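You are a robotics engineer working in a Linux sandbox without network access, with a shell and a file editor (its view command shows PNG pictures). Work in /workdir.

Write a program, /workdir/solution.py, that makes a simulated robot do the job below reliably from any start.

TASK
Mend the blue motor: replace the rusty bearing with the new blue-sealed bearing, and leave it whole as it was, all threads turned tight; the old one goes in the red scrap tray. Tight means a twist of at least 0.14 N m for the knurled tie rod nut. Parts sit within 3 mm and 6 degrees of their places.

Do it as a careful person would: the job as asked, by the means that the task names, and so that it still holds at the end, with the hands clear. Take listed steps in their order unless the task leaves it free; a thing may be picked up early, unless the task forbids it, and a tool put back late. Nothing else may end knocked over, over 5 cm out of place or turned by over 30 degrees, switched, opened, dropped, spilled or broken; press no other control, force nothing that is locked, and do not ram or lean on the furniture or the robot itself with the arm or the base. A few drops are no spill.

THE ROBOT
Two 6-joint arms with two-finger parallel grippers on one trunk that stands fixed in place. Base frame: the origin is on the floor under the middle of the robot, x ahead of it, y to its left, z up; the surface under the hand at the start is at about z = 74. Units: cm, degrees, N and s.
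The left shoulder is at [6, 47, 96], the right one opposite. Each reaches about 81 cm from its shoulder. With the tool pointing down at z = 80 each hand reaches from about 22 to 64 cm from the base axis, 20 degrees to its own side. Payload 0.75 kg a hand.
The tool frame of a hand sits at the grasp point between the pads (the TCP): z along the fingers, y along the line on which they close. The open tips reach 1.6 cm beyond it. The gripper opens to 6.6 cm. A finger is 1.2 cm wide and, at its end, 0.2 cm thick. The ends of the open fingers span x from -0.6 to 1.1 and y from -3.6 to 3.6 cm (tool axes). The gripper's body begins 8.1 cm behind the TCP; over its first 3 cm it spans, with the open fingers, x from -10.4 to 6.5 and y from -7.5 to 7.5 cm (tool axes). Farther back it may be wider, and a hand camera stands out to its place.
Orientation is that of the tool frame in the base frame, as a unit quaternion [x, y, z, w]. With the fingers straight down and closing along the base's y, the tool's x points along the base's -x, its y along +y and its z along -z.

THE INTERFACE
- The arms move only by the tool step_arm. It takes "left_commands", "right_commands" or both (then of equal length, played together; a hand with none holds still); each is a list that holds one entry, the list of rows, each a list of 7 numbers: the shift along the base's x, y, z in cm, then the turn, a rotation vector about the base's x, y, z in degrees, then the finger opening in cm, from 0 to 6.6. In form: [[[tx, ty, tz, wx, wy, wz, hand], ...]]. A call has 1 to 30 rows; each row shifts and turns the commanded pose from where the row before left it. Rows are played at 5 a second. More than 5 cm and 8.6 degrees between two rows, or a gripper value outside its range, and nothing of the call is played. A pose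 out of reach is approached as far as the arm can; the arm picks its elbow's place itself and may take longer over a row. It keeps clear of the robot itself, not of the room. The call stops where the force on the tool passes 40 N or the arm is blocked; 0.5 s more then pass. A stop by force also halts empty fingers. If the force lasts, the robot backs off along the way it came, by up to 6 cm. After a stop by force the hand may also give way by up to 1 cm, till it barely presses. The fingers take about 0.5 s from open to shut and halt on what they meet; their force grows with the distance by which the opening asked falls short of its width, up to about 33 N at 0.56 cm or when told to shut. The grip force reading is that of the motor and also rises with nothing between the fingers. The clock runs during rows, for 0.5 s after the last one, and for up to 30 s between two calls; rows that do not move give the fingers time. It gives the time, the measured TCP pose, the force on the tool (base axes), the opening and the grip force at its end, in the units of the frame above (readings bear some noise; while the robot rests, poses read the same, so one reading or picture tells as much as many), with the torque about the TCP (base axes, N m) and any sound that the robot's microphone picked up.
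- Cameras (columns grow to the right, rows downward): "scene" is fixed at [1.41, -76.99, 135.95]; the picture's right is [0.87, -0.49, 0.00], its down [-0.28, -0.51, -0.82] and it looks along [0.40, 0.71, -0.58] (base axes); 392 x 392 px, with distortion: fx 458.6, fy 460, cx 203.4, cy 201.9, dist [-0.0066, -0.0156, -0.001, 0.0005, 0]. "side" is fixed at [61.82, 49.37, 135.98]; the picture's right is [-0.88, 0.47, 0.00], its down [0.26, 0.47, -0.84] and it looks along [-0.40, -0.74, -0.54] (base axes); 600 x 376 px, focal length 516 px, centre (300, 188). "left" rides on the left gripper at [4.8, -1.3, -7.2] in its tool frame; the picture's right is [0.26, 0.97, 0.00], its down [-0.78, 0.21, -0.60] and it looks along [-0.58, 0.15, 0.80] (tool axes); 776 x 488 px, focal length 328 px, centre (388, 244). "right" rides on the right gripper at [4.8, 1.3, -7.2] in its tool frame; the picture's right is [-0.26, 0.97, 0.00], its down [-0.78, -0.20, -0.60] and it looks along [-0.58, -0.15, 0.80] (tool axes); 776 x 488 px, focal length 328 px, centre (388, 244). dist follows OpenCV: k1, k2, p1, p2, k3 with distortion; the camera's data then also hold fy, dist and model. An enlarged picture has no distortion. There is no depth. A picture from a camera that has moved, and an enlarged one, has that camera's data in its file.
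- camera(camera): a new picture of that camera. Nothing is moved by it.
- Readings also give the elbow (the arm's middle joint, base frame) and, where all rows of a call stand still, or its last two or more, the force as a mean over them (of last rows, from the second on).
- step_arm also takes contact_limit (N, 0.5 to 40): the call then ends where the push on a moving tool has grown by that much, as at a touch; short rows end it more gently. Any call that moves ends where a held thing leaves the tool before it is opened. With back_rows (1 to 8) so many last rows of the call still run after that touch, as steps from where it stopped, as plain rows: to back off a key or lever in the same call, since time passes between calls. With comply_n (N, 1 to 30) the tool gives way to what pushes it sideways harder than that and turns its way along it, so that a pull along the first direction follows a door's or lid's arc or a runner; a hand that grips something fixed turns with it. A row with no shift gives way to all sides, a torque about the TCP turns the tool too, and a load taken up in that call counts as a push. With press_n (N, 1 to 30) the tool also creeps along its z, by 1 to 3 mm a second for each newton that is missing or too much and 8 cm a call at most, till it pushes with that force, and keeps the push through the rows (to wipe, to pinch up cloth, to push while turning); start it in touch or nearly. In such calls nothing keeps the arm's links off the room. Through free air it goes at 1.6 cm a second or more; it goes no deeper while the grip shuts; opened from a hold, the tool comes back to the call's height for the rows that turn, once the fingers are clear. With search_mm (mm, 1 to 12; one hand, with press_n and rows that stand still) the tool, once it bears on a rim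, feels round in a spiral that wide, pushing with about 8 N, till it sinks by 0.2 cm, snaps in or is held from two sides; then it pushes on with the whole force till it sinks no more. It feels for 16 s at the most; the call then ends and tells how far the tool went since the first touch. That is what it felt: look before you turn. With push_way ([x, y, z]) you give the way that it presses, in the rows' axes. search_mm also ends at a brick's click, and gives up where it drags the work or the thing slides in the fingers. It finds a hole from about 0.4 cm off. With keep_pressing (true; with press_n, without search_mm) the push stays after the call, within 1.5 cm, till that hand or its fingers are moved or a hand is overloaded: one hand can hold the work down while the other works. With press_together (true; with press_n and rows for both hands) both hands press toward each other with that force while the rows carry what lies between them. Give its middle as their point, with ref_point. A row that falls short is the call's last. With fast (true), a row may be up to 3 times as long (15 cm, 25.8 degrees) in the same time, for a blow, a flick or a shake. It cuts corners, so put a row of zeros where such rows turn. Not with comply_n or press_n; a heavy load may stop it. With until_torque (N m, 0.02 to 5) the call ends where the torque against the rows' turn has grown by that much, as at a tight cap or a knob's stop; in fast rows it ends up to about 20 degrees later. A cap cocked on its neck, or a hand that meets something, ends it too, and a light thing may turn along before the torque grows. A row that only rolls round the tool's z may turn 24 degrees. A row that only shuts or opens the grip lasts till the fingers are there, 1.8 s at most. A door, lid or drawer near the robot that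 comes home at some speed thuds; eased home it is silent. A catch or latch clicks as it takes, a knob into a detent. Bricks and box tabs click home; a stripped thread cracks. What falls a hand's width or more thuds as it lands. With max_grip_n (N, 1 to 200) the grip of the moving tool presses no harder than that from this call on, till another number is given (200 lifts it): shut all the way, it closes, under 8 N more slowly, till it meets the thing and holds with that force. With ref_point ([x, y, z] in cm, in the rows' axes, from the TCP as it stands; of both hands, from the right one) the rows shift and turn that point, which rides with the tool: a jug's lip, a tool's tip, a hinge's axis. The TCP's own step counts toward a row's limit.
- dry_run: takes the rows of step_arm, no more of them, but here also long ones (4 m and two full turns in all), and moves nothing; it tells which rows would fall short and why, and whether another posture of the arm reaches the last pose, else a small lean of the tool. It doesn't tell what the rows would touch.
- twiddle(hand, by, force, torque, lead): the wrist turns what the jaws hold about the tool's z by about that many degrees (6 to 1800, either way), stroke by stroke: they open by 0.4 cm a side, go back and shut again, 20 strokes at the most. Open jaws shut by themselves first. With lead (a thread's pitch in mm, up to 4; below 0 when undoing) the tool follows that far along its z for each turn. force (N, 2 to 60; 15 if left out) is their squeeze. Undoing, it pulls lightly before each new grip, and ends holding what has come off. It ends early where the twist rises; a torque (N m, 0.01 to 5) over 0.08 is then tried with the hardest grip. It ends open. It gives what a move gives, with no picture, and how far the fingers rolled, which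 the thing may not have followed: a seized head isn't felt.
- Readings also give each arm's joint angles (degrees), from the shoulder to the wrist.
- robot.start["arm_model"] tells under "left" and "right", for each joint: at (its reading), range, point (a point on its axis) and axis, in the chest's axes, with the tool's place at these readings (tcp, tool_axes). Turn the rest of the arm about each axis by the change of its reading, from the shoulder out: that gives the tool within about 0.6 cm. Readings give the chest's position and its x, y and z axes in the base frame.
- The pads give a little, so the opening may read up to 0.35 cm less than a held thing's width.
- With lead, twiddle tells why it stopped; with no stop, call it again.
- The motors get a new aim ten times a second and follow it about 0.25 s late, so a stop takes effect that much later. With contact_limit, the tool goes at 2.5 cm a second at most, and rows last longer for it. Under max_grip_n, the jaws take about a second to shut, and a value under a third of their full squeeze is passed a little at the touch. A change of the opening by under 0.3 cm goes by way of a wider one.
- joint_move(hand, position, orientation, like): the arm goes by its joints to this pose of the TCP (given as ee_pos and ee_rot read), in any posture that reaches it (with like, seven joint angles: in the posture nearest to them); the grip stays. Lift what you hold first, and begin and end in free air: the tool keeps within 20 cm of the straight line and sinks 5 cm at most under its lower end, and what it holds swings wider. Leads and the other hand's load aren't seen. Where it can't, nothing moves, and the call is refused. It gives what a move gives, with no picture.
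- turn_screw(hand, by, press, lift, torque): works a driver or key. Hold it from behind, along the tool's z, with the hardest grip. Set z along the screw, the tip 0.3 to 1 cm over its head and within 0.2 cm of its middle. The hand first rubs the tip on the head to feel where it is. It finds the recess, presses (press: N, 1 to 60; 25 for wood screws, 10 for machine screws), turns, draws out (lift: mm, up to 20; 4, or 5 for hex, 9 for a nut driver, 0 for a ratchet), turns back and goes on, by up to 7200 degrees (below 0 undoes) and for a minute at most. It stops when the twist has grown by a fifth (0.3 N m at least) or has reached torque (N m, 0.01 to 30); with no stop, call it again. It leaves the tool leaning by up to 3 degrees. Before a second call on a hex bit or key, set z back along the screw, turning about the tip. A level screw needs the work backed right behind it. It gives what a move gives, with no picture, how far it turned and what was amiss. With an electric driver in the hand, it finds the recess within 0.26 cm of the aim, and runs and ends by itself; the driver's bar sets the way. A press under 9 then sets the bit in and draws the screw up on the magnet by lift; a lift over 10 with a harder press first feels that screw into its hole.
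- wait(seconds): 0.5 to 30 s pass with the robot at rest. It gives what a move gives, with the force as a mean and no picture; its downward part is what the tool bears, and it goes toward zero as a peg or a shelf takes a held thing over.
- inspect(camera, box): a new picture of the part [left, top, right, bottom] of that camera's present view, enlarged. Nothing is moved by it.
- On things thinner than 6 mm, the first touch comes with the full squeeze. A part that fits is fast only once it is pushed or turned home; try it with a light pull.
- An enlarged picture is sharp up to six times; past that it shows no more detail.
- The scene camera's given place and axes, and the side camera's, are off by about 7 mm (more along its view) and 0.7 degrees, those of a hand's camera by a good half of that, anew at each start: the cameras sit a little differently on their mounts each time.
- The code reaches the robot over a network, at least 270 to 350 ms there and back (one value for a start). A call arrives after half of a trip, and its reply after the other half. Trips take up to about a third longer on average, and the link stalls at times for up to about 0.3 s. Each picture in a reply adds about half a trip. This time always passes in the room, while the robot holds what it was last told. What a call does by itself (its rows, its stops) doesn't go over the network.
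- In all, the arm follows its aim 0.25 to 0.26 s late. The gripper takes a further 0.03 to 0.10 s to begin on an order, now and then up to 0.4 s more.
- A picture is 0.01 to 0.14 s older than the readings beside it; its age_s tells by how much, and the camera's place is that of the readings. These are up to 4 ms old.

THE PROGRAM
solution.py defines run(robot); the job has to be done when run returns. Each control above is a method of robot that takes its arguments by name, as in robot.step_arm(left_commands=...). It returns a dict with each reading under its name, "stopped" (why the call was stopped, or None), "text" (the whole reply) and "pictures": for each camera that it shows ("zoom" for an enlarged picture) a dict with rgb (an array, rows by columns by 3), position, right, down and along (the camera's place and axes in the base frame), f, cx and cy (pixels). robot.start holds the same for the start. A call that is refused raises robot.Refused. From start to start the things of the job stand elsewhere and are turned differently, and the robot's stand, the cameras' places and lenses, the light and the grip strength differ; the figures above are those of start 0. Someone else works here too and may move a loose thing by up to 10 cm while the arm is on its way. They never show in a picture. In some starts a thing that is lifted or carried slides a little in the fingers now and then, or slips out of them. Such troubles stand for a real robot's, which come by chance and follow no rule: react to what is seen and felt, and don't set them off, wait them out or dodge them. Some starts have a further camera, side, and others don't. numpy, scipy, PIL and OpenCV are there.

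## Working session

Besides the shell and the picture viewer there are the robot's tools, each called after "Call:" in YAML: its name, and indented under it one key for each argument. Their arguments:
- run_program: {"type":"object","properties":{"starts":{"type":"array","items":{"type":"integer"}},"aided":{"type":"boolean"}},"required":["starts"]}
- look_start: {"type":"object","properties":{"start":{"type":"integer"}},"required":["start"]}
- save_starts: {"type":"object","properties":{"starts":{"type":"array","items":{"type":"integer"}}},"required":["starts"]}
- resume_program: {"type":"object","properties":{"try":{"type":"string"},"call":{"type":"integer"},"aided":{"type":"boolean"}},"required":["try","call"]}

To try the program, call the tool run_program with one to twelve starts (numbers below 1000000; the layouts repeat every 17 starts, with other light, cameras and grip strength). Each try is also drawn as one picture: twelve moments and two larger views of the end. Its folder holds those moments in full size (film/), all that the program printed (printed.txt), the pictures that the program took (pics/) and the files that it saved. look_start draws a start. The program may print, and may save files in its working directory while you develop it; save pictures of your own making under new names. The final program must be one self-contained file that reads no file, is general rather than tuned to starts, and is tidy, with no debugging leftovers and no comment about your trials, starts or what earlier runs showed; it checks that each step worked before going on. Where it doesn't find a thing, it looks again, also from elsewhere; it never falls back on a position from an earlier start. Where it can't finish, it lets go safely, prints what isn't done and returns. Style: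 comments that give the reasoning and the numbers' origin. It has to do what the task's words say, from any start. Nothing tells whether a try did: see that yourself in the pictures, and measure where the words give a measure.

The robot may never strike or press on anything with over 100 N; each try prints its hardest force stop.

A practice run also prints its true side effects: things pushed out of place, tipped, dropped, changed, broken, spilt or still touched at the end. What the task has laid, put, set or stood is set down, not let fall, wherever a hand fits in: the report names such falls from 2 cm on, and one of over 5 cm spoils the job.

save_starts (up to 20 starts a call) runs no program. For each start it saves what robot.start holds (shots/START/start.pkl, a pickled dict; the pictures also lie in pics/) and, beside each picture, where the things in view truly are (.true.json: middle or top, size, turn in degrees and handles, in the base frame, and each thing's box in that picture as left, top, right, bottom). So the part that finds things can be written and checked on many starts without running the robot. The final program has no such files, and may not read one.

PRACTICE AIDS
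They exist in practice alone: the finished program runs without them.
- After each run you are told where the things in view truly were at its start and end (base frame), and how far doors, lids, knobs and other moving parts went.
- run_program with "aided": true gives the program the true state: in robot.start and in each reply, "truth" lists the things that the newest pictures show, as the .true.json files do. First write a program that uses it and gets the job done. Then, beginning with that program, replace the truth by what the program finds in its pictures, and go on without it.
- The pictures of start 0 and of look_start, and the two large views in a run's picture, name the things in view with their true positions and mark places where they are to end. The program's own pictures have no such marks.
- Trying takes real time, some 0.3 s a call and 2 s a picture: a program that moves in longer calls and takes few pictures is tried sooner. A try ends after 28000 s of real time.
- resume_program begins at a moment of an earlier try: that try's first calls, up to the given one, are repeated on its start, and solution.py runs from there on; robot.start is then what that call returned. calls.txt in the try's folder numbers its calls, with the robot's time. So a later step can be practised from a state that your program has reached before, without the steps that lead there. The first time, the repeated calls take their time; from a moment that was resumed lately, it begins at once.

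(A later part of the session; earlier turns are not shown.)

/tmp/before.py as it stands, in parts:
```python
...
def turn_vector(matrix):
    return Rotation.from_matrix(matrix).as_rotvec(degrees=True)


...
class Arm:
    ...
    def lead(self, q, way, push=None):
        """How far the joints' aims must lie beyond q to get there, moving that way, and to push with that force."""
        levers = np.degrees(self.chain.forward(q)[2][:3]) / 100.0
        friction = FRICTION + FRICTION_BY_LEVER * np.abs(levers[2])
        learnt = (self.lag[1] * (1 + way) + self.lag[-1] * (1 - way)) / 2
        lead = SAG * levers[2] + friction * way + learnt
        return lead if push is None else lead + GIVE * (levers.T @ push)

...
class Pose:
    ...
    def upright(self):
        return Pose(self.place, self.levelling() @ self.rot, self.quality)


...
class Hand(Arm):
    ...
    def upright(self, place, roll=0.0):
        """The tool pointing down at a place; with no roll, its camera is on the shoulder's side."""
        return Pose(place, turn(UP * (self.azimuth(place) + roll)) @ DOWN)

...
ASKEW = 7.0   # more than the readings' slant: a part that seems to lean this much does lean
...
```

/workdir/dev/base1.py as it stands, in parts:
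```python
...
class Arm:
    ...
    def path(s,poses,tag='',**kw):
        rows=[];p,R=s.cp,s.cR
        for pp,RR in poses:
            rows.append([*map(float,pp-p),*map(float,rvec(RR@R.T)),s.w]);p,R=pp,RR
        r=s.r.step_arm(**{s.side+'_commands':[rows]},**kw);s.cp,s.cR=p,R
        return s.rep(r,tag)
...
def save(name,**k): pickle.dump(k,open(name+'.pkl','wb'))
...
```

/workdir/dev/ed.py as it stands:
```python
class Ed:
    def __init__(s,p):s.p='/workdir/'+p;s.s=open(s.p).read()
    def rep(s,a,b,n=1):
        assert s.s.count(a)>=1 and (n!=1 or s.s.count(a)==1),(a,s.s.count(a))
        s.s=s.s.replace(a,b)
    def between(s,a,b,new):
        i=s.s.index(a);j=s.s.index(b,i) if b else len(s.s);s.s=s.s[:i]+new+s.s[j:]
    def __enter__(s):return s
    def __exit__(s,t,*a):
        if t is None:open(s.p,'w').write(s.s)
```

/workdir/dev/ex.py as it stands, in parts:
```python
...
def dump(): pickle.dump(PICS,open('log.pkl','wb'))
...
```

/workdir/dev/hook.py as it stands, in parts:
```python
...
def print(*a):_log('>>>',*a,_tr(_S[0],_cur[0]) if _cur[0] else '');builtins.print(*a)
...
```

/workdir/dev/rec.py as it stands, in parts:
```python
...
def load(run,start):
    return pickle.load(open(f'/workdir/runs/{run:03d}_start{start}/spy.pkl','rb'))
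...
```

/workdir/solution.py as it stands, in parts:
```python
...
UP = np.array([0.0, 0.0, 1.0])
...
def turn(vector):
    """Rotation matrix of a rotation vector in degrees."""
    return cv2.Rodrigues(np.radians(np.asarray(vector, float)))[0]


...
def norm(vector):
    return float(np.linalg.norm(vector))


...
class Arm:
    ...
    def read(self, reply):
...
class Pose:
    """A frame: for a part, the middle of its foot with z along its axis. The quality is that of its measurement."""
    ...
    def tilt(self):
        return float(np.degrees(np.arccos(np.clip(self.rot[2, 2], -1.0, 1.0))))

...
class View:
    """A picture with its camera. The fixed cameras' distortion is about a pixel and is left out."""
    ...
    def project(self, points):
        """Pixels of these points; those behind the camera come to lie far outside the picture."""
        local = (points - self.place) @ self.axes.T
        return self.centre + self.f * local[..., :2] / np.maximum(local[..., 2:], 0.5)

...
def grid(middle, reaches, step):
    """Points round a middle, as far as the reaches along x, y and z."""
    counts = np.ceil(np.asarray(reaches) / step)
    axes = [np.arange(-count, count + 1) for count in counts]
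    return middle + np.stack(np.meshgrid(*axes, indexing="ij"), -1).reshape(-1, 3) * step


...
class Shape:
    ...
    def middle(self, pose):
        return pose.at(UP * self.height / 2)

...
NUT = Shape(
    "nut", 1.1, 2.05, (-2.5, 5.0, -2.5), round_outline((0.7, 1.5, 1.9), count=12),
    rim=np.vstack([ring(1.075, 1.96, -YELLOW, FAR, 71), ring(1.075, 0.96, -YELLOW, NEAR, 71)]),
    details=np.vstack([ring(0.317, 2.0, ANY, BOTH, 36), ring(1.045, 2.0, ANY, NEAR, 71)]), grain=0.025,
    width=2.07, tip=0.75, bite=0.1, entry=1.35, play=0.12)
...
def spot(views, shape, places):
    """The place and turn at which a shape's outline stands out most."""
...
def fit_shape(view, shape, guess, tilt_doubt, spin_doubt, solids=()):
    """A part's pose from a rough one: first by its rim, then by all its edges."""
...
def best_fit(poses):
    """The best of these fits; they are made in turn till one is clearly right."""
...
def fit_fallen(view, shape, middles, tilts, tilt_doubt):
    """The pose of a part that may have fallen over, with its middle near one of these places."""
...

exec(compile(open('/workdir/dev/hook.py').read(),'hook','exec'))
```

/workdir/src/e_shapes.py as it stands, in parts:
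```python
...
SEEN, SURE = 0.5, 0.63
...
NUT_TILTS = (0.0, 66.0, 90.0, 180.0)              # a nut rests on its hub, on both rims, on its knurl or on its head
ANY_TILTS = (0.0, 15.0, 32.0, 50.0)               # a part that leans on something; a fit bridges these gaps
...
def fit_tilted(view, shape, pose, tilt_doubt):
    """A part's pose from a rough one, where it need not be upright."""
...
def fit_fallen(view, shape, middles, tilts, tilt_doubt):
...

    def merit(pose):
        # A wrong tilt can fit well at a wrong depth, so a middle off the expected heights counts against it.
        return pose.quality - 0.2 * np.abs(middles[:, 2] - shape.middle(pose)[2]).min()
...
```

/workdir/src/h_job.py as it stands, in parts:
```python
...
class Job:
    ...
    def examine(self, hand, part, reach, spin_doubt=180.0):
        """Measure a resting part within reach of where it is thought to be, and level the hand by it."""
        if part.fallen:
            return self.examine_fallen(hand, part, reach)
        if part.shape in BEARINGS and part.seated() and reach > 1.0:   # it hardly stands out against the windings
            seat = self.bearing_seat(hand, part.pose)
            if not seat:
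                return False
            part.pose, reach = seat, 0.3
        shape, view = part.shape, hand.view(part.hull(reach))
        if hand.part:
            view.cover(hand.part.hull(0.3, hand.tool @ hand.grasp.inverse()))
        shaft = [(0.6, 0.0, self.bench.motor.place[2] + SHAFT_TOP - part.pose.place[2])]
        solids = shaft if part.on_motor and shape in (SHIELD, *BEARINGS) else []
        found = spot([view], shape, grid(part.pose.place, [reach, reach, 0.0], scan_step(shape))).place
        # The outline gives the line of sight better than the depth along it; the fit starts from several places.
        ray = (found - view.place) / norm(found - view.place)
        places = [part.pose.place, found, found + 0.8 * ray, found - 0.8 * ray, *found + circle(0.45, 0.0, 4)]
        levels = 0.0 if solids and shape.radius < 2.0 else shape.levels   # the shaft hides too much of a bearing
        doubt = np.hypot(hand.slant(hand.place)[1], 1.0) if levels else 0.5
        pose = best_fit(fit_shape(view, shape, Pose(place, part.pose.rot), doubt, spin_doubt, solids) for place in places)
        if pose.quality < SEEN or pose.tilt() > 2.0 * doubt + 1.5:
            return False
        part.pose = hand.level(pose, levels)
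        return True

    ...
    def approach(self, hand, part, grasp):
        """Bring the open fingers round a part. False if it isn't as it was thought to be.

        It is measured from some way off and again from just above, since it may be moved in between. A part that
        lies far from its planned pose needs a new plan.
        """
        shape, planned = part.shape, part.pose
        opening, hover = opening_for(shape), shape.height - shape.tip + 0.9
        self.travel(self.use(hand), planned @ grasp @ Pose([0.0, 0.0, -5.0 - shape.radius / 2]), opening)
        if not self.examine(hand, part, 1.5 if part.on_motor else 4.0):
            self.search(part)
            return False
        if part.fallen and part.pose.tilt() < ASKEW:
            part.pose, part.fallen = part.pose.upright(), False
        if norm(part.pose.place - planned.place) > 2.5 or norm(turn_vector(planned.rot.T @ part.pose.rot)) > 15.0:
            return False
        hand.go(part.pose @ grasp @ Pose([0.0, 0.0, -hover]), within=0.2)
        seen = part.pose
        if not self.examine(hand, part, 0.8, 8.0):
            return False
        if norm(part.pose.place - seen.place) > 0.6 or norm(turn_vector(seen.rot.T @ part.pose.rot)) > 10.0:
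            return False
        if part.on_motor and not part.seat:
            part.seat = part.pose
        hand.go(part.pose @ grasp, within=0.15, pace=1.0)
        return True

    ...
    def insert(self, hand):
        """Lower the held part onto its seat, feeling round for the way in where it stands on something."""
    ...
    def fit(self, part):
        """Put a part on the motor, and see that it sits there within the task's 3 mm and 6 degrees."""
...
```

```bash
cd /workdir && sed -n 219p src/h_job.py && python3 - <<'EOF'
import sys
sys.path.insert(0,'/workdir/dev')
from ed import Ed
with Ed('src/h_job.py') as e:
    e.rep('''        """Measure a resting part within reach of where it is thought to be, and level the hand by it."""''','''        """Measure a resting part within reach of where it is thought to be, and level the hand by it."""''')
EOF
python3 - <<'EOF'
import ast,re,collections
s=open('/workdir/solution.py').read().split("exec(compile")[0]
t=ast.parse(s)
names=collections.Counter()
for n in ast.walk(t):
    if isinstance(n,ast.Name) and isinstance(n.ctx,ast.Load):names[n.id]+=1
    if isinstance(n,ast.Attribute) and isinstance(n.ctx,ast.Load):names[n.attr]+=1
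for n in ast.walk(t):
    if isinstance(n,(ast.FunctionDef,ast.ClassDef)) and not names[n.name] and not n.name.startswith('__'):print('unused def',n.name)
    if isinstance(n,ast.Name) and isinstance(n.ctx,ast.Store) and not names[n.id] and n.id!='_':print('unused name',n.id)
    if isinstance(n,ast.Attribute) and isinstance(n.ctx,ast.Store) and not names[n.attr]:print('unused attr',n.attr)
    if isinstance(n,ast.FunctionDef):
        used={m.id for m in ast.walk(n) if isinstance(m,ast.Name) and isinstance(m.ctx,ast.Load)}
        for a in n.args.args:
            if a.arg not in used and a.arg!='self':print('unused arg',n.name,a.arg)
        for m in ast.walk(n):
            if isinstance(m,ast.Name) and isinstance(m.ctx,ast.Store) and m.id not in used and m.id!='_':print('unused local',n.name,m.id)
EOF
```

```text
        pose = best_fit(fit_shape(view, shape, Pose(place, part.pose.rot), doubt, spin_doubt, solids) for place in places)
unused def run
```

```bash
cd /workdir && python3 - <<'EOF'
import sys
sys.path.insert(0,'/workdir/dev')
from ed import Ed
with Ed('src/h_job.py') as e:
    e.rep('''        pose = best_fit(fit_shape(view, shape, Pose(place, part.pose.rot), doubt, spin_doubt, solids) for place in places)
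''','''        pose = best_fit(fit_shape(view, shape, Pose(place, part.pose.rot), doubt, spin_doubt, solids)
                        for place in places)
''')
EOF
: > dev/mode.txt; python3 dev/build.py clean && grep -c "open(" solution.py; tail -12 solution.py; cp -r src src_029
```

```text
1700 lines
0
            except (Trouble, self.robot.Refused) as trouble:
                print(f"Trying to withdraw the {hand.side} hand: {trouble}")


def run(robot):
    job = Job(robot)
    try:
        job.work()
    except Exception as trouble:   # whatever went wrong, the hands are still to let go safely
        print(f"Giving up: {trouble}")
    job.withdraw()
    print(f"Not done: {', '.join(job.to_do)}." if job.to_do else "The motor is mended.")
```

Call:
run_program:
  starts: [102,103,104,105,106,107,108,109,110,113,114,116]

```text
start 102: the program ran to its end; ended at 1022 s after 492 calls; force stops 0; side effects: none; picture: runs/029_start102/film.png
truly, at the start (base frame, cm): blue-sealed bearing middle [46.6, -11.9, 74.5], turned -38.0 degrees; knurled tie rod nut middle [37.0, -4.5, 85.6], turned -90.0 degrees; cream fan middle [37.0, 0.0, 88.3], turned -90.0 degrees; blue fan cowl middle [37.0, 0.0, 87.5], turned -90.0 degrees; scrap top [32.5, -24.1, 74.4], turned 73.0 degrees; red scrap tray middle [32.5, -24.1, 75.5], turned 73.0 degrees; leaflet middle [64.3, -22.3, 87.3], turned -95.0 degrees
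truly, at the end (base frame, cm): blue-sealed bearing middle [37.0, 0.0, 84.9], turned -21.0 degrees; end shield middle [37.0, 0.0, 85.0], turned -90.0 degrees; knurled tie rod nut middle [37.0, 4.5, 85.6], turned -49.0 degrees; knurled tie rod nut middle [37.0, -4.5, 85.6], turned -63.0 degrees; cream fan middle [37.0, 0.0, 88.3], turned -90.0 degrees; blue fan cowl middle [37.0, 0.0, 87.5], turned -90.0 degrees; rusty bearing middle [33.5, -23.9, 74.9], turned -172.0 degrees; scrap top [32.6, -23.9, 74.4], turned 73.0 degrees; red scrap tray middle [32.6, -23.9, 75.5], turned 73.0 degrees; leaflet middle [64.3, -22.3, 87.3], turned -95.0 degrees
The motor is mended.

start 103: the program ran to its end; ended at 1107 s after 512 calls; force stops 0; side effects: none; picture: runs/029_start103/film.png
truly, at the start (base frame, cm): blue-sealed bearing middle [41.8, -0.6, 74.5], turned 129.0 degrees; knurled tie rod nut middle [42.0, 10.5, 85.6], turned -90.0 degrees; cream fan middle [42.0, 15.0, 88.3], turned -90.0 degrees; blue fan cowl middle [42.0, 15.0, 87.5], turned -90.0 degrees; scrap top [35.5, -13.6, 74.4], turned -121.0 degrees; red scrap tray middle [35.5, -13.6, 75.5], turned -121.0 degrees
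truly, at the end (base frame, cm): blue-sealed bearing middle [42.0, 15.0, 84.9], turned -98.0 degrees; end shield middle [42.0, 15.0, 85.0], turned -90.0 degrees; knurled tie rod nut middle [42.0, 19.5, 85.6], turned -39.0 degrees; knurled tie rod nut middle [42.0, 10.5, 85.6], turned -62.0 degrees; cream fan middle [42.0, 15.0, 88.3], turned -90.0 degrees; blue fan cowl middle [42.0, 15.0, 87.5], turned -90.0 degrees; rusty bearing middle [35.9, -13.0, 74.9], turned 65.0 degrees; scrap top [35.5, -13.6, 74.4], turned -121.0 degrees; red scrap tray middle [35.5, -13.6, 75.5], turned -121.0 degrees
The motor is mended.

start 104: the program ran to its end; ended at 1095 s after 505 calls; force stops 0; side effects: none; picture: runs/029_start104/film.png
truly, at the start (base frame, cm): blue-sealed bearing middle [38.3, 0.1, 74.5], turned 3.0 degrees; end shield middle [37.0, 15.0, 85.0], turned -90.0 degrees; knurled tie rod nut middle [37.0, 10.5, 85.6], turned -90.0 degrees; cream fan middle [37.0, 15.0, 88.3], turned -90.0 degrees; blue fan cowl middle [37.0, 15.0, 87.5], turned -90.0 degrees; scrap top [33.8, -16.3, 74.4], turned -65.0 degrees; red scrap tray middle [33.8, -16.3, 75.5], turned -65.0 degrees
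truly, at the end (base frame, cm): blue-sealed bearing middle [37.0, 15.0, 84.9], turned -57.0 degrees; end shield middle [37.1, 14.9, 85.0], turned -90.0 degrees; knurled tie rod nut middle [37.0, 19.5, 85.6], turned -43.0 degrees; knurled tie rod nut middle [37.0, 10.5, 85.6], turned -38.0 degrees; cream fan middle [37.0, 15.0, 88.3], turned -90.0 degrees; blue fan cowl middle [37.0, 15.0, 87.5], turned -90.0 degrees; rusty bearing middle [34.0, -16.3, 74.9], turned -115.0 degrees; scrap top [33.8, -16.3, 74.4], turned -65.0 degrees; red scrap tray middle [33.8, -16.3, 75.5], turned -65.0 degrees
The motor is mended.

start 105: the program ran to its end; ended at 1032 s after 483 calls; force stops 0; side effects: none; picture: runs/029_start105/film.png
truly, at the start (base frame, cm): blue-sealed bearing middle [28.6, -4.4, 74.5], turned -165.0 degrees; cream fan middle [42.0, 0.0, 88.3], turned -90.0 degrees; blue fan cowl middle [42.0, 0.0, 87.5], turned -90.0 degrees; scrap top [32.2, -21.1, 74.4], turned -104.0 degrees; red scrap tray middle [32.2, -21.1, 75.5], turned -104.0 degrees
truly, at the end (base frame, cm): blue-sealed bearing middle [42.0, 0.0, 84.9], turned 138.0 degrees; end shield middle [42.0, -0.1, 85.0], turned -90.0 degrees; knurled tie rod nut middle [42.0, -4.5, 85.6], turned -45.0 degrees; cream fan middle [42.0, 0.0, 88.3], turned -90.0 degrees; blue fan cowl middle [42.0, 0.0, 87.5], turned -90.0 degrees; rusty bearing middle [31.6, -20.6, 74.9], turned -151.0 degrees; scrap top [32.4, -21.0, 74.4], turned -104.0 degrees; red scrap tray middle [32.4, -21.0, 75.5], turned -104.0 degrees
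The motor is mended.

start 106: the program ran to its end; ended at 1095 s after 528 calls; force stops 0; side effects: none; picture: runs/029_start106/film.png
truly, at the start (base frame, cm): blue-sealed bearing middle [36.7, -2.2, 74.5], turned -157.0 degrees; cream fan middle [47.0, 10.0, 88.3], turned -90.0 degrees; blue fan cowl middle [47.0, 10.0, 87.5], turned -90.0 degrees; scrap top [50.3, -20.9, 74.4], turned -116.0 degrees; red scrap tray middle [50.3, -20.9, 75.5], turned -116.0 degrees
truly, at the end (base frame, cm): blue-sealed bearing middle [47.0, 10.0, 84.9], turned -177.0 degrees; end shield middle [47.0, 10.1, 85.0], turned -90.0 degrees; knurled tie rod nut middle [47.0, 14.5, 85.6], turned 9.0 degrees; knurled tie rod nut middle [47.0, 5.5, 85.6], turned -68.0 degrees; cream fan middle [47.0, 10.0, 88.3], turned -90.0 degrees; blue fan cowl middle [47.0, 10.0, 87.5], turned -90.0 degrees; rusty bearing middle [50.7, -20.7, 74.9], turned 99.0 degrees; scrap top [50.3, -20.9, 74.4], turned -116.0 degrees; red scrap tray middle [50.3, -20.9, 75.5], turned -116.0 degrees
Trying to remove the nut: the nut has left the fingers
Trying to remove the nut: the left arm was stopped: stopped in row 1 (left hand): the held thing left the tool; the commanded pose is now the measured one
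The motor is mended.

start 107: the program ran to its end; ended at 1024 s after 492 calls; force stops 0; side effects: none; picture: runs/029_start107/film.png
truly, at the start (base frame, cm): blue-sealed bearing middle [30.8, -3.1, 74.5], turned 103.0 degrees; end shield middle [37.0, 10.0, 85.0], turned -90.0 degrees; knurled tie rod nut middle [37.0, 14.5, 85.6], turned -90.0 degrees; knurled tie rod nut middle [37.0, 5.5, 85.6], turned -90.0 degrees; cream fan middle [37.0, 10.0, 88.3], turned -90.0 degrees; blue fan cowl middle [37.0, 10.0, 87.5], turned -90.0 degrees; scrap top [33.7, -24.8, 74.4], turned -69.0 degrees; red scrap tray middle [33.7, -24.8, 75.5], turned -69.0 degrees; leaflet middle [65.5, -3.4, 87.3], turned -80.0 degrees
truly, at the end (base frame, cm): blue-sealed bearing middle [37.0, 10.0, 84.9], turned 76.0 degrees; end shield middle [37.0, 10.0, 85.0], turned -90.0 degrees; knurled tie rod nut middle [37.0, 14.5, 85.6], turned -34.0 degrees; knurled tie rod nut middle [37.0, 5.5, 85.6], turned 34.0 degrees; cream fan middle [37.0, 10.0, 88.3], turned -90.0 degrees; blue fan cowl middle [37.0, 10.0, 87.5], turned -90.0 degrees; rusty bearing middle [34.2, -25.1, 74.9], turned -43.0 degrees; scrap top [33.7, -24.8, 74.4], turned -69.0 degrees; red scrap tray middle [33.7, -24.8, 75.5], turned -69.0 degrees
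The motor is mended.

start 108: the program ran to its end; ended at 1124 s after 524 calls; force stops 0; side effects: none; picture: runs/029_start108/film.png
truly, at the start (base frame, cm): blue-sealed bearing middle [34.1, -11.3, 74.5], turned 104.0 degrees; cream fan middle [42.0, 10.0, 88.3], turned -90.0 degrees; blue fan cowl middle [42.0, 10.0, 87.5], turned -90.0 degrees; scrap top [40.6, -24.7, 74.4], turned -94.0 degrees; red bus ring middle [30.0, 96.0, 76.8], turned -90.0 degrees; blue bus ring middle [46.0, 96.0, 76.8], turned -90.0 degrees; red scrap tray middle [40.6, -24.7, 75.5], turned -94.0 degrees
truly, at the end (base frame, cm): blue-sealed bearing middle [42.0, 10.0, 84.9], turned 62.0 degrees; end shield middle [42.0, 10.0, 85.0], turned -90.0 degrees; knurled tie rod nut middle [42.0, 14.5, 85.6], turned -121.0 degrees; knurled tie rod nut middle [42.0, 5.5, 85.6], turned -35.0 degrees; cream fan middle [42.0, 10.0, 88.3], turned -90.0 degrees; blue fan cowl middle [42.0, 10.0, 87.5], turned -90.0 degrees; rusty bearing middle [40.7, -24.7, 74.9], turned -171.0 degrees; scrap top [40.6, -24.7, 74.4], turned -94.0 degrees; red scrap tray middle [40.6, -24.7, 75.5], turned -94.0 degrees
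Trying to fit the new bearing: it has swung too far in the fingers
The motor is mended.

start 109: the program ran to its end; ended at 881 s after 410 calls; force stops 0; side effects: none; picture: runs/029_start109/film.png
truly, at the start (base frame, cm): blue-sealed bearing middle [44.3, -5.2, 74.5], turned 143.0 degrees; end shield middle [37.0, 10.0, 85.0], turned -90.0 degrees; knurled tie rod nut middle [37.0, 5.5, 85.6], turned -90.0 degrees; cream fan middle [37.0, 10.0, 88.3], turned -90.0 degrees; blue fan cowl middle [37.0, 10.0, 87.5], turned -90.0 degrees; scrap top [39.4, -21.9, 74.4], turned -124.0 degrees; red scrap tray middle [39.4, -21.9, 75.5], turned -124.0 degrees; leaflet middle [62.5, -17.4, 87.3], turned -98.0 degrees
truly, at the end (base frame, cm): blue-sealed bearing middle [37.0, 10.0, 84.9], turned 131.0 degrees; end shield middle [37.0, 9.9, 85.0], turned -90.0 degrees; knurled tie rod nut middle [45.0, 38.4, 75.0], turned -86.0 degrees; knurled tie rod nut middle [37.0, 5.5, 85.7], turned 40.0 degrees; cream fan middle [33.2, 28.1, 75.3], turned -62.0 degrees; blue fan cowl middle [47.4, 26.2, 77.9], turned -77.0 degrees; rusty bearing middle [38.9, -21.9, 74.9], turned 176.0 degrees; scrap top [39.4, -21.9, 74.4], turned -124.0 degrees; red scrap tray middle [39.4, -21.9, 75.5], turned -124.0 degrees; leaflet middle [62.5, -17.4, 87.3], turned -98.0 degrees
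Trying to remove the nut: the left arm was stopped: stopped in row 10 (left hand): the held thing left the tool; the commanded pose is now the measured one
Trying to fit the new bearing: it has swung too far in the fingers
Trying to fit the nut: the left arm was stopped: stopped in row 9 (left hand): the held thing left the tool; the commanded pose is now the measured one
Trying to fit the nut: the nut has left the fingers
Trying to fit the nut: the fingers lost the nut
Trying to fit the nut: the fingers lost the nut
Trying to fit the nut: the fingers lost the nut
Trying to fit the nut: the fingers lost the nut
Giving up: can't fit the nut
Not done: fit the nut, fit the nut, fit the fan, fit the cowl.

start 110: the program ran to its end; ended at 1509 s after 786 calls; force stops 0; side effects: none; picture: runs/029_start110/film.png
truly, at the start (base frame, cm): blue-sealed bearing middle [24.7, 2.3, 74.5], turned 5.0 degrees; end shield middle [37.0, 10.0, 85.0], turned -90.0 degrees; knurled tie rod nut middle [37.0, 14.5, 85.6], turned -90.0 degrees; knurled tie rod nut middle [37.0, 5.5, 85.6], turned -90.0 degrees; cream fan middle [37.0, 10.0, 88.3], turned -90.0 degrees; blue fan cowl middle [37.0, 10.0, 87.5], turned -90.0 degrees; scrap top [33.6, -11.6, 74.4], turned 55.0 degrees; red scrap tray middle [33.6, -11.6, 75.5], turned 55.0 degrees; leaflet middle [62.5, -22.9, 87.3], turned -101.0 degrees
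truly, at the end (base frame, cm): end shield middle [37.0, 10.1, 85.0], turned -90.0 degrees; knurled tie rod nut middle [37.0, 14.5, 85.6], turned -39.0 degrees; knurled tie rod nut middle [37.0, 5.5, 85.6], turned 36.0 degrees; cream fan middle [37.0, 10.0, 88.3], turned -90.0 degrees; blue fan cowl middle [37.0, 10.0, 87.5], turned -90.0 degrees; rusty bearing middle [33.6, -11.3, 74.9], turned -14.0 degrees; scrap top [33.6, -11.5, 74.4], turned 55.0 degrees; red scrap tray middle [33.6, -11.5, 75.5], turned 55.0 degrees; leaflet middle [62.5, -22.9, 87.3], turned -101.0 degrees
Trying to fit the nut: the nut doesn't go on
The motor is mended.

start 113: the program ran to its end; ended at 1046 s after 490 calls; force stops 0; side effects: none; picture: runs/029_start113/film.png
truly, at the start (base frame, cm): blue-sealed bearing middle [25.2, 0.2, 74.5], turned -40.0 degrees; cream fan middle [42.0, 10.0, 88.3], turned -90.0 degrees; blue fan cowl middle [42.0, 10.0, 87.5], turned -90.0 degrees; scrap top [34.5, -13.2, 74.4], turned 58.0 degrees; red scrap tray middle [34.5, -13.2, 75.5], turned 58.0 degrees
truly, at the end (base frame, cm): blue-sealed bearing middle [42.0, 10.0, 84.9], turned 97.0 degrees; end shield middle [42.0, 10.0, 85.0], turned -90.0 degrees; knurled tie rod nut middle [42.0, 14.5, 85.6], turned -121.0 degrees; knurled tie rod nut middle [42.0, 5.5, 85.6], turned -37.0 degrees; cream fan middle [42.0, 10.0, 88.3], turned -90.0 degrees; blue fan cowl middle [42.0, 10.0, 87.5], turned -90.0 degrees; rusty bearing middle [34.6, -13.8, 74.9], turned -78.0 degrees; scrap top [34.5, -13.2, 74.4], turned 58.0 degrees; red scrap tray middle [34.5, -13.2, 75.5], turned 58.0 degrees; leaflet middle [64.2, -24.6, 87.3], turned -108.0 degrees
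The motor is mended.

start 114: the program ran to its end; ended at 1117 s after 536 calls; force stops 0; side effects: none; picture: runs/029_start114/film.png
truly, at the start (base frame, cm): blue-sealed bearing middle [57.5, 11.8, 74.5], turned 58.0 degrees; cream fan middle [42.0, 5.0, 88.3], turned -90.0 degrees; blue fan cowl middle [42.0, 5.0, 87.5], turned -90.0 degrees; scrap top [32.0, -25.2, 74.4], turned -99.0 degrees; red bus ring middle [30.0, 91.0, 76.8], turned -90.0 degrees; red scrap tray middle [32.0, -25.2, 75.5], turned -99.0 degrees; blue bus ring middle [46.0, 91.0, 76.8], turned -90.0 degrees; ring rest middle [38.0, 100.0, 74.7], turned -90.0 degrees
truly, at the end (base frame, cm): blue-sealed bearing middle [42.0, 5.0, 84.9], turned 89.0 degrees; end shield middle [42.0, 4.9, 85.0], turned -90.0 degrees; knurled tie rod nut middle [42.0, 9.5, 85.6], turned -96.0 degrees; cream fan middle [42.0, 5.0, 88.3], turned -90.0 degrees; blue fan cowl middle [42.0, 5.0, 87.5], turned -90.0 degrees; rusty bearing middle [31.8, -25.2, 74.9], turned -156.0 degrees; scrap top [32.1, -25.2, 74.4], turned -99.0 degrees; red scrap tray middle [32.1, -25.2, 75.5], turned -99.0 degrees
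Trying to fit the nut: the left arm was stopped: stopped in row 10 (left hand): the held thing left the tool; the commanded pose is now the measured one
The motor is mended.

start 116: the program ran to its end; ended at 981 s after 474 calls; force stops 0; side effects: none; picture: runs/029_start116/film.png
truly, at the start (base frame, cm): blue-sealed bearing middle [24.0, 21.1, 74.5], turned -1.0 degrees; cream fan middle [37.0, 15.0, 88.3], turned -90.0 degrees; blue fan cowl middle [37.0, 15.0, 87.5], turned -90.0 degrees; scrap top [33.1, -8.4, 74.4], turned 162.0 degrees; red scrap tray middle [33.1, -8.4, 75.5], turned 162.0 degrees; leaflet middle [64.2, -11.3, 87.3], turned -75.0 degrees
truly, at the end (base frame, cm): blue-sealed bearing middle [37.0, 15.0, 84.9], turned 124.0 degrees; end shield middle [37.0, 14.9, 85.0], turned -90.0 degrees; knurled tie rod nut middle [37.0, 19.5, 85.6], turned -91.0 degrees; cream fan middle [37.0, 15.0, 88.3], turned -90.0 degrees; blue fan cowl middle [37.0, 15.0, 87.5], turned -90.0 degrees; rusty bearing middle [33.0, -9.3, 74.9], turned -133.0 degrees; scrap top [33.1, -8.5, 74.4], turned 162.0 degrees; red scrap tray middle [33.1, -8.5, 75.5], turned 162.0 degrees
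The motor is mended.
```

```bash
cd /workdir; ls runs/029_start109; ls runs/029_start109/pics | tail -30 | tr '\n' ' '; wc -l runs/029_start109/calls.txt; tail -75 runs/029_start109/calls.txt | cut -c1-200
```

```text
calls.txt
film
film.png
pics
printed.txt
solution.py
375_zoom.json 375_zoom.png 377_zoom.json 377_zoom.png 385_left.json 385_left.png 386_zoom.json 386_zoom.png 390_zoom.json 390_zoom.png 394_zoom.json 394_zoom.png 396_zoom.json 396_zoom.png 403_zoom.json 403_zoom.png 415_zoom.json 415_zoom.png 424_zoom.json 424_zoom.png 427_zoom.json 427_zoom.png 437_zoom.json 437_zoom.png 439_zoom.json 439_zoom.png 448_zoom.json 448_zoom.png 450_zoom.json 450_zoom.png 410 runs/029_start109/calls.txt
336 722.1 s step_arm
337 726.6 s step_arm
338 728.6 s step_arm
339 731.0 s step_arm
340 731.4 s camera
341 732.1 s inspect
342 739.8 s step_arm
343 741.8 s step_arm
344 742.1 s inspect
345 746.2 s step_arm
346 748.9 s step_arm
347 751.0 s step_arm
348 751.3 s inspect
349 753.3 s step_arm
350 753.7 s inspect
351 756.0 s step_arm
352 758.0 s step_arm
353 760.0 s step_arm
354 763.3 s step_arm
355 767.8 s step_arm
356 769.6 s step_arm
357 769.9 s inspect
358 771.6 s step_arm
359 773.0 s step_arm
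360 774.4 s step_arm
361 775.8 s step_arm
362 777.2 s step_arm
363 778.7 s step_arm
364 780.5 s step_arm
365 782.0 s step_arm
366 783.4 s step_arm
367 784.9 s step_arm
368 785.1 s inspect
369 787.4 s step_arm
370 788.8 s step_arm
371 790.2 s step_arm
372 795.9 s step_arm
373 797.7 s step_arm
374 800.7 s step_arm
375 803.8 s step_arm
376 805.8 s step_arm
377 806.1 s inspect
378 808.5 s step_arm
379 809.9 s step_arm
380 810.2 s inspect
381 812.5 s step_arm
382 814.5 s step_arm
383 816.0 s step_arm
384 821.7 s step_arm
385 823.3 s step_arm
386 826.4 s step_arm
387 829.4 s step_arm
388 831.4 s step_arm
389 831.8 s inspect
390 833.9 s step_arm
391 834.2 s inspect
392 836.5 s step_arm
393 838.5 s step_arm
394 839.9 s step_arm
395 845.5 s step_arm
396 847.3 s step_arm
397 850.4 s step_arm
398 853.6 s step_arm
399 855.7 s step_arm
400 856.0 s inspect
401 858.1 s step_arm
402 858.4 s inspect
403 860.7 s step_arm
404 862.7 s step_arm
405 864.1 s step_arm
406 869.8 s step_arm
407 871.6 s step_arm
408 874.6 s step_arm
409 876.9 s step_arm
410 880.9 s step_arm
```

View /workdir/runs/029_start109/film.png

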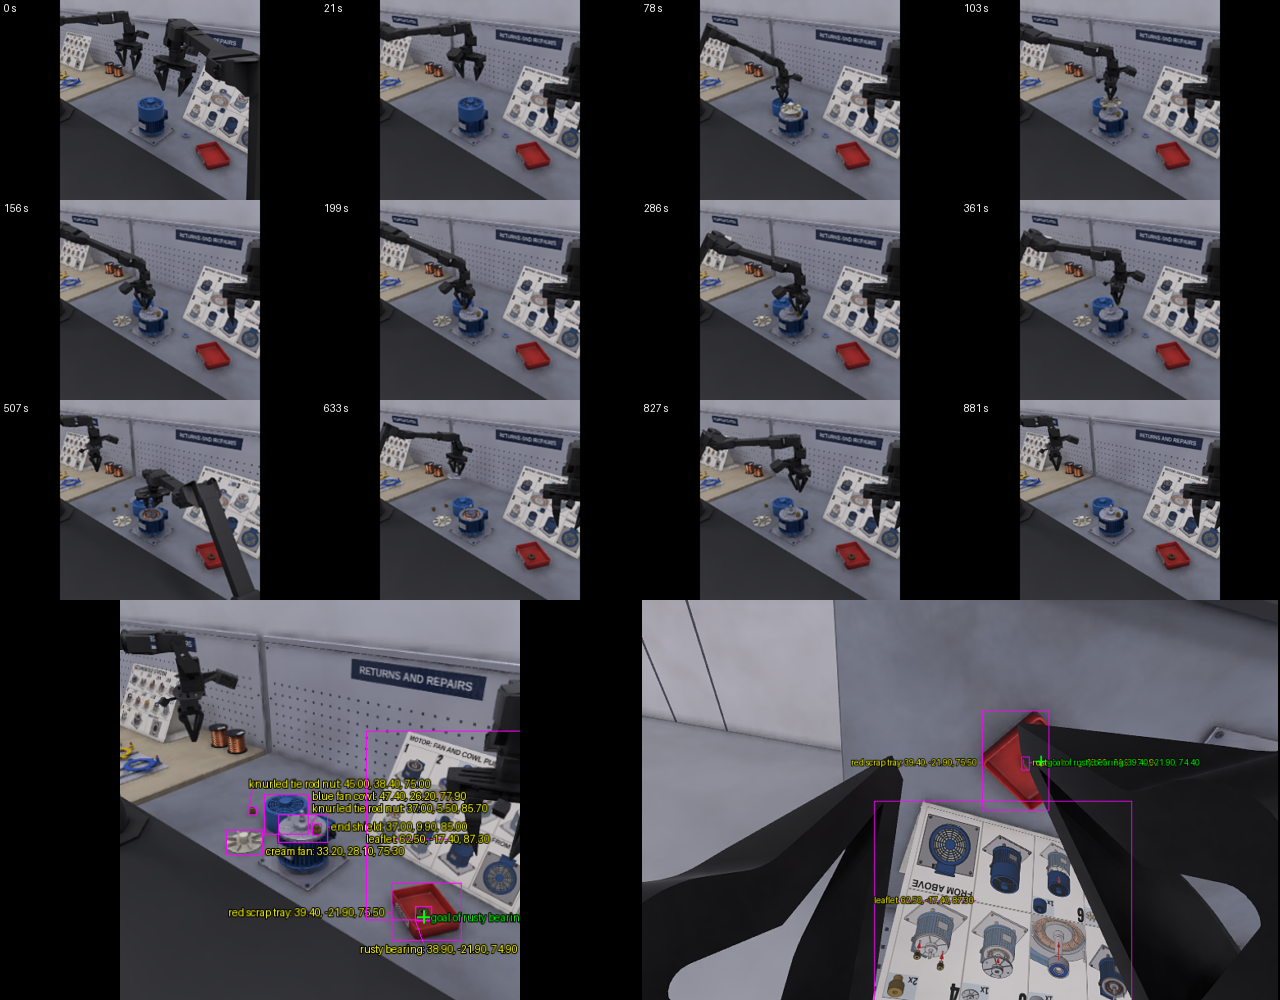

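```bash
cd /workdir && python3 - <<'EOF'
from PIL import Image,ImageDraw
import glob
fs=sorted(glob.glob('runs/029_start109/pics/*.png'))[-16:]
W=Image.new('RGB',(4*388,4*244))
for i,f in enumerate(fs):
    im=Image.open(f).convert('RGB').resize((388,244));ImageDraw.Draw(im).text((3,3),f.split('/')[-1],fill=(255,255,0));W.paste(im,(i%4*388,i//4*244))
W.save('pics/o.png')
EOF
grep -h " 0.0 {'max_grip_n': 12" runs/025_start3[4-9]/spy.txt runs/025_start4*/spy.txt | grep -o " w[0-9.]*" | sort | uniq -c | tr '\n' ' '
```

```text
      1  w1.91       1  w2.05       7  w2.06      19  w2.07      20  w2.08      27  w2.09      21  w2.1      13  w2.11      10  w2.12      13  w2.13      13  w2.14       6  w2.15       3  w2.16 
```

View /workdir/pics/o.png

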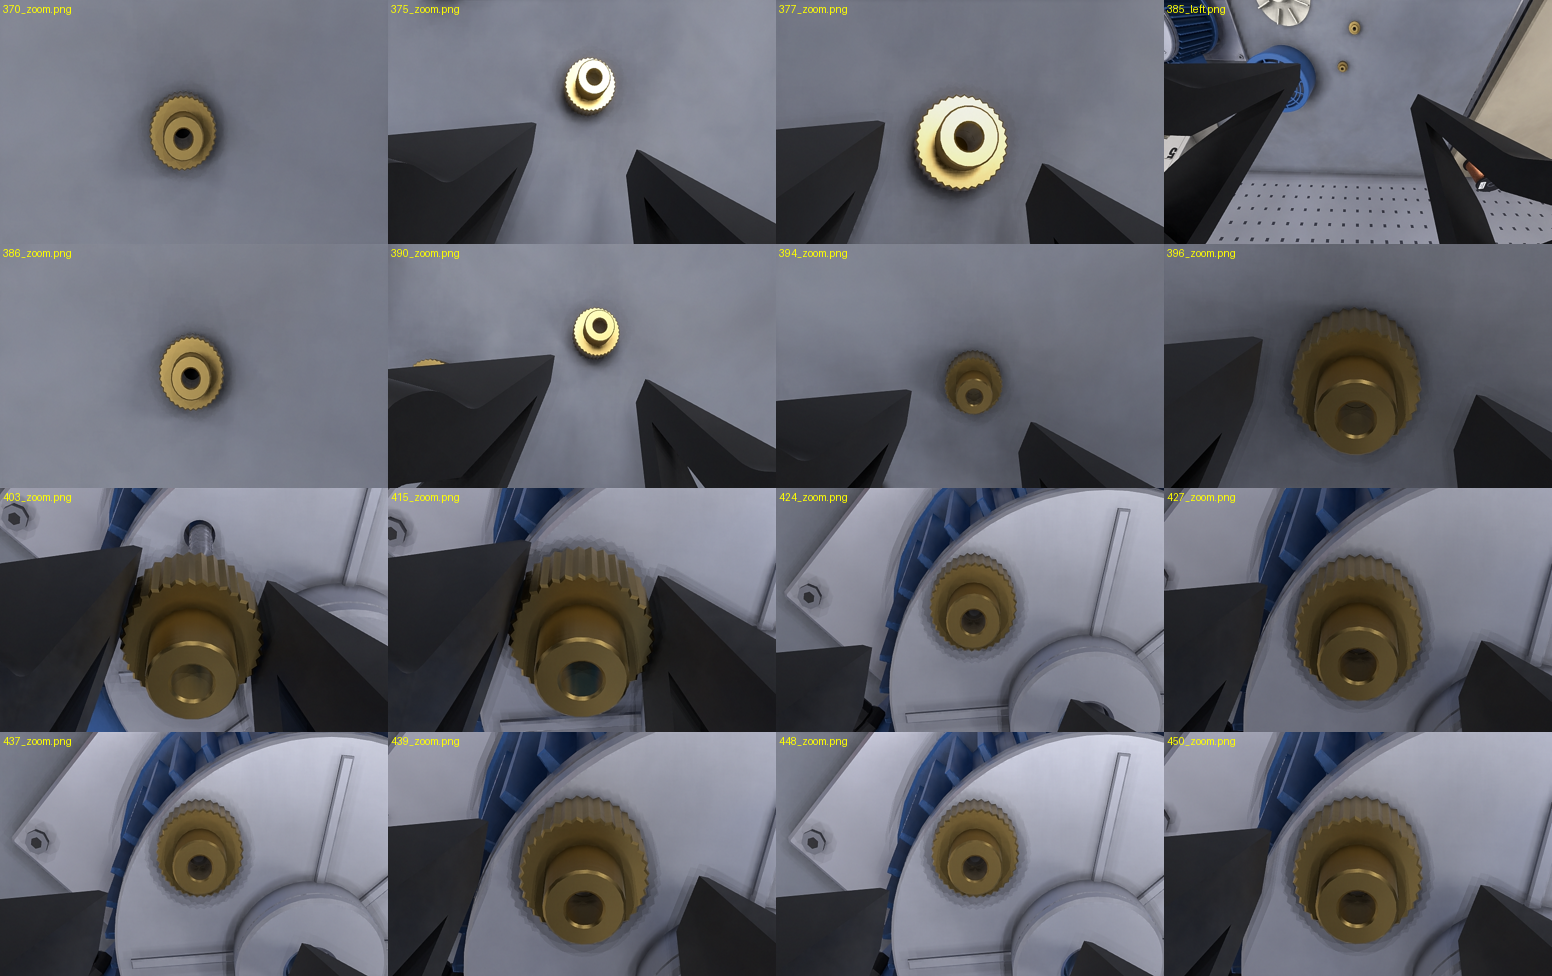

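```bash
cd /workdir && cat > dev/n1.py <<'EOF'
import json,glob,sys,pickle
from PIL import Image
exec(open('/workdir/solution.py').read().split("exec(compile")[0])
np.set_printoptions(suppress=True,precision=2,linewidth=200)
FLIP=Pose(2*UP,turn([180,0,0]))
for n in(370,375,377,386,390,394,396,403,415,424,427):
    j=json.load(open(f'runs/029_start109/pics/{n}_zoom.json'));j['rgb']=np.array(Image.open(f'runs/029_start109/pics/{n}_zoom.png').convert('RGB'))
    if n==370:print({k:v for k,v in j.items() if k!='rgb'})
    v=View(j);z=74 if n<400 else 85.0 if n>403 else 87
    ray=v.axes.T@np.r_[(np.array([388,244])-v.centre)/v.f,1];c=v.place+ray*(z+1-v.place[2])/ray[2]
    p=spot([v],NUT,grid(c-UP,[2,2,1],.15));mid=p.place+UP
    out=[]
    for t in(0,180):
        f=fit_fallen(v,NUT,grid(mid,[1,1,1.5],.26),(t,),4.0);out.append('%d: q%.2f t%.0f z%.2f'%(t,f.quality,f.tilt(),NUT.middle(f)[2]))
    u=best_fit(fit_shape(v,NUT,Pose(mid-UP+d*ray/norm(ray)),4,8) for d in(0,.8,-.8))
    print(n,out,'upright model q%.2f z%.2f'%(u.quality,u.place[2]+1))
EOF
python3 dev/n1.py; sed -n 1,40p dev/rec.py
```

```text
{'position': [32.3, 40.0, 110.45], 'right': [-0.0471, 0.9989, -0.001], 'down': [0.805, 0.0385, 0.592], 'along': [0.5915, 0.027, -0.8059], 'f': 1902.0, 'cx': 301.1, 'cy': 1315.3, 'age_s': 0.021}
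370 ['0: q0.86 t6 z73.21', '180: q0.86 t179 z74.16'] upright model q0.75 z73.64
375 ['0: q0.76 t4 z74.33', '180: q0.85 t178 z75.35'] upright model q0.79 z74.87
377 ['0: q0.87 t6 z74.40', '180: q0.89 t178 z75.37'] upright model q0.80 z74.67
386 ['0: q0.85 t4 z73.27', '180: q0.86 t179 z74.14'] upright model q0.74 z73.62
390 ['0: q0.78 t4 z74.44', '180: q0.85 t178 z75.40'] upright model q0.76 z74.76
394 ['0: q0.87 t2 z74.42', '180: q0.94 t179 z75.41'] upright model q0.85 z74.40
396 ['0: q0.81 t3 z74.54', '180: q0.92 t177 z75.44'] upright model q0.71 z74.48
403 ['0: q0.59 t3 z86.95', '180: q0.92 t179 z89.49'] upright model q0.74 z88.54
415 ['0: q0.73 t4 z86.49', '180: q0.86 t179 z87.51'] upright model q0.69 z86.63
424 ['0: q0.86 t1 z85.27', '180: q0.91 t178 z86.23'] upright model q0.81 z85.22
427 ['0: q0.73 t6 z84.18', '180: q0.90 t177 z86.15'] upright model q0.72 z85.19
from lib import *
def load(run,start):
    return pickle.load(open(f'/workdir/runs/{run:03d}_start{start}/spy.pkl','rb'))
def image(D,i): return cv2.imdecode(D['pics'][i]['pic']['rgb'],1)
def fits(D,i=None,shape=None): return [f for f in D['fits'] if (i is None or f['pic']==i) and (shape is None or f['shape']==shape)]
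def viewof(D,f):
    p=dict(D['pics'][f['pic']]['pic']);p['rgb']=image(D,f['pic'])[...,::-1]
    v=View(p,Pose(*f['camera']))
    for s in(-1,1):v.cover(Pose(*f['tool']).at(finger_corners(f['width'],s)))
    return v
SH={s.name:s for s in (COWL,FAN,NUT,SHIELD,OLD_BEARING,NEW_BEARING)}
def show(run,start,ids,out='/workdir/pics/o.png',cols=2,scale=1.0,g=.75):
    D=load(run,start)
    mont([(255*(image(D,i)/255)**g).astype(np.uint8) for i in ids],out,cols,scale,ids)
if __name__=='__main__':
    ids=[int(x) for x in sys.argv[3:]]
    show(int(sys.argv[1]),sys.argv[2],ids,cols=2 if len(ids)<=6 else 3,scale=1.0 if len(ids)<=4 else .75 if len(ids)<=6 else .6)
```

```bash
cd /workdir && cat > dev/n2.py <<'EOF'
import json,glob,sys,pickle
exec(open('/workdir/solution.py').read().split("exec(compile")[0])
rng=np.random.default_rng(0)
out=[]
for d in sorted(glob.glob('runs/02[4-7]_start*')):
    try:D=pickle.load(open(d+'/spy.pkl','rb'))
    except Exception:continue
    held={f['pic'] for f in D['fits'] if f['held']}
    for i,p in enumerate(D['pics']):
        j=dict(p['pic'])
        if p['cam'] not in('left','right') or j['f']<400 or i in held:continue
        N=[t for t in p['truth'] or [] if 'nut' in t['name'] and 'centre' in t]
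        j['rgb']=np.zeros((488,776,3));v=View(j)
        N=[(norm(v.project(np.array(t['centre']))-[388,244]),t) for t in N]
        if not N:continue
        e,t=min(N,key=lambda x:x[0]);dist=norm(np.array(t['centre'])-v.place)
        if e*dist/v.f>2.5 or v.f/dist<25:continue
        if t['tilt']<10 and (t['centre'][2]>76 or rng.random()<.6):continue
        out.append(dict(d=d[5:],i=i,pic=p['pic'],t=t))
pickle.dump(out,open('/tmp/nuts.pkl','wb'))
import collections
print(len(out),collections.Counter((int(round(o['t']['tilt']/15)*15),o['t']['centre'][2]>76) for o in out))
EOF
python3 dev/n2.py
```

```text
188 Counter({(0, False): 95, (90, False): 33, (60, False): 21, (180, False): 19, (30, True): 16, (15, True): 4})
```

```bash
cd /workdir && cat > dev/n3.py <<'EOF'
import json,glob,sys,pickle
from PIL import Image
exec(open('/workdir/solution.py').read().split("exec(compile")[0])
O=pickle.load(open('/tmp/nuts.pkl','rb'))
for n in(370,375,377,386,390,394,396):
    j=json.load(open(f'runs/029_start109/pics/{n}_zoom.json'));j['rgb']=cv2.imencode('.png',cv2.imread(f'runs/029_start109/pics/{n}_zoom.png'))[1]
    v=View(dict(j,rgb=np.zeros((4,4,3))));ray=v.axes.T@np.r_[(np.array([388,244])-v.centre)/v.f,1];c=v.place+ray*(75-v.place[2])/ray[2]
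    O.append(dict(d='109',i=n,pic=j,t=dict(centre=c,tilt=180)))
R={0:[],180:[]}
for o in O:
    t=o['t']['tilt']
    if 10<t<170:continue
    v=View(dict(o['pic'],rgb=cv2.imdecode(o['pic']['rgb'],1)[...,::-1]));c=np.array(o['t']['centre'])
    mid=spot([v],NUT,grid(c-UP,[2,2,0],.2)).place+UP
    q=[]
    for tt in(0,180):
        f=fit_fallen(v,NUT,grid(mid,[1,1,.5],.26),(tt,),2.0);q+=[f.quality,NUT.middle(f)[2]]
    R[180*(t>90)].append(q+[o['d'],o['i']])
for k,r in R.items():
    a=np.array([x[:4] for x in r]);d=a[:,2]-a[:,0]
    print(k,len(r),'q180-q0',np.percentile(d,[0,5,25,50,75,95,100]).round(2),'q0',np.percentile(a[:,0],[0,5,50,100]).round(2),'q180',np.percentile(a[:,2],[0,5,50,95,100]).round(2),'z0',np.percentile(a[:,1],[0,50,100]).round(2),'z180',np.percentile(a[:,3],[0,50,100]).round(2))
    for i in np.argsort(d*(1 if k else -1))[:5]:print('  ',np.round(r[i][:4],2),r[i][4:])
EOF
time python3 dev/n3.py
```

```text
0 95 q180-q0 [-0.77 -0.46 -0.41 -0.39 -0.37 -0.22 -0.15] q0 [0.81 0.85 0.96 1.  ] q180 [0.22 0.45 0.57 0.66 0.7 ] z0 [73.51 75.17 76.25] z180 [73.33 76.08 77.2 ]
   [ 0.83 75.01  0.68 76.06] ['025_start35', 48]
   [ 0.86 75.45  0.65 76.06] ['025_start35', 20]
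   [ 0.81 75.16  0.6  76.18] ['026_start54', 77]
   [ 0.91 75.57  0.7  76.47] ['025_start43', 17]
   [ 0.9  75.35  0.69 76.25] ['025_start35', 17]
180 26 q180-q0 [-0.05 -0.03  0.01  0.07  0.09  0.16  0.2 ] q0 [0.05 0.07 0.78 0.9 ] q180 [0.   0.08 0.86 0.92 0.94] z0 [71.64 74.1  75.79] z180 [73.39 74.97 75.78]
   [5.000e-02 7.579e+01 0.000e+00 7.433e+01] ['024_start23', 26]
   [ 0.89 73.34  0.86 74.06] ['109', 386]
   [ 0.88 73.1   0.85 74.08] ['024_start21', 24]
   [ 0.88 73.69  0.87 74.6 ] ['024_start18', 25]
   [ 0.12 74.19  0.13 75.37] ['024_start23', 24]
real	0m27.743s
user	0m27.477s
sys	0m0.339s
```

```bash
cd /workdir && cat > /tmp/e3.py <<'EOF'
import sys
sys.path.insert(0,'/workdir/dev')
from ed import Ed
with Ed('src/e_shapes.py') as e:
    e.between('''
    def merit(pose):''',None,'''    fits = [fit_tilted(view, shape, guess, tilt_doubt) for guess in guesses]
    # A wrong tilt can fit well at a wrong depth, so a middle off the expected heights counts against it.
    best = max(fits, key=lambda fit: fit.quality - 0.2 * np.abs(middles[:, 2] - shape.middle(fit)[2]).min())
    # On its head, a nut shows all the edges of an upright one and fits about as well as that. An upright one lacks
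    # the hub's edges, a third of them. So between these two, the one on its head is given a lead.
    on_end = [fit for fit in fits if abs(fit.rot[2, 2]) > 0.95]
    if shape is NUT and best in on_end:
        return max(on_end, key=lambda fit: fit.quality + 0.1 * (fit.tilt() > 90.0))
    return best
''')
with Ed('src/h_job.py') as e:
    e.rep('''        if part.fallen and part.pose.tilt() < ASKEW:
            part.pose, part.fallen = part.pose.upright(), False
        if norm(part.pose.place - planned.place) > 2.5 or norm(turn_vector(planned.rot.T @ part.pose.rot)) > 15.0:
            return False
''','''        if norm(part.pose.place - planned.place) > 2.5 or norm(turn_vector(planned.rot.T @ part.pose.rot)) > 15.0:
            return False
        if part.fallen and part.pose.tilt() < ASKEW:   # two looks agree that it has come to stand upright
            part.pose, part.fallen = part.pose.upright(), False
''')
EOF
python3 /tmp/e3.py && python3 dev/build.py && cat > dev/n4.py <<'EOF'
import json,glob,sys,pickle,collections
exec(open('/workdir/dev/n3.py').read().split("R={0")[0])
C=collections.Counter()
for o in O:
    t=o['t']['tilt']
    if t<10 and o['i']%3:continue
    v=View(dict(o['pic'],rgb=cv2.imdecode(o['pic']['rgb'],1)[...,::-1]));c=np.array(o['t']['centre']);top=c[2]>76
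    mid=spot([v],NUT,grid(c-UP,[2,2,0],.2)).place+UP
    f=fit_fallen(v,NUT,grid(mid,[1,1,2 if top else .5],.26),ANY_TILTS+NUT_TILTS[1:] if top else NUT_TILTS,10. if top else 2.0)
    k='unsure' if f.quality<SURE else 'ok' if abs(f.tilt()-t)<15 else 'WRONG'
    C[(int(round(t/30)*30),k)]+=1
    if k=='WRONG':print(o['d'],o['i'],t,'%.0f q%.2f'%(f.tilt(),f.quality))
print(sorted(C.items()))
EOF
time python3 dev/n4.py
```

```text
1707 lines
026_start52 24 33 10 q0.72
026_start52 26 33 105 q0.65
026_start54 52 67 92 q0.65
026_start54 70 31 15 q0.97
026_start54 75 31 15 q0.97
026_start65 72 34 15 q0.87
[((0, 'ok'), 31), ((30, 'WRONG'), 5), ((30, 'ok'), 15), ((60, 'WRONG'), 1), ((60, 'ok'), 20), ((90, 'ok'), 33), ((180, 'ok'), 23), ((180, 'unsure'), 3)]
real	3m52.733s
user	3m51.545s
sys	0m0.503s
```

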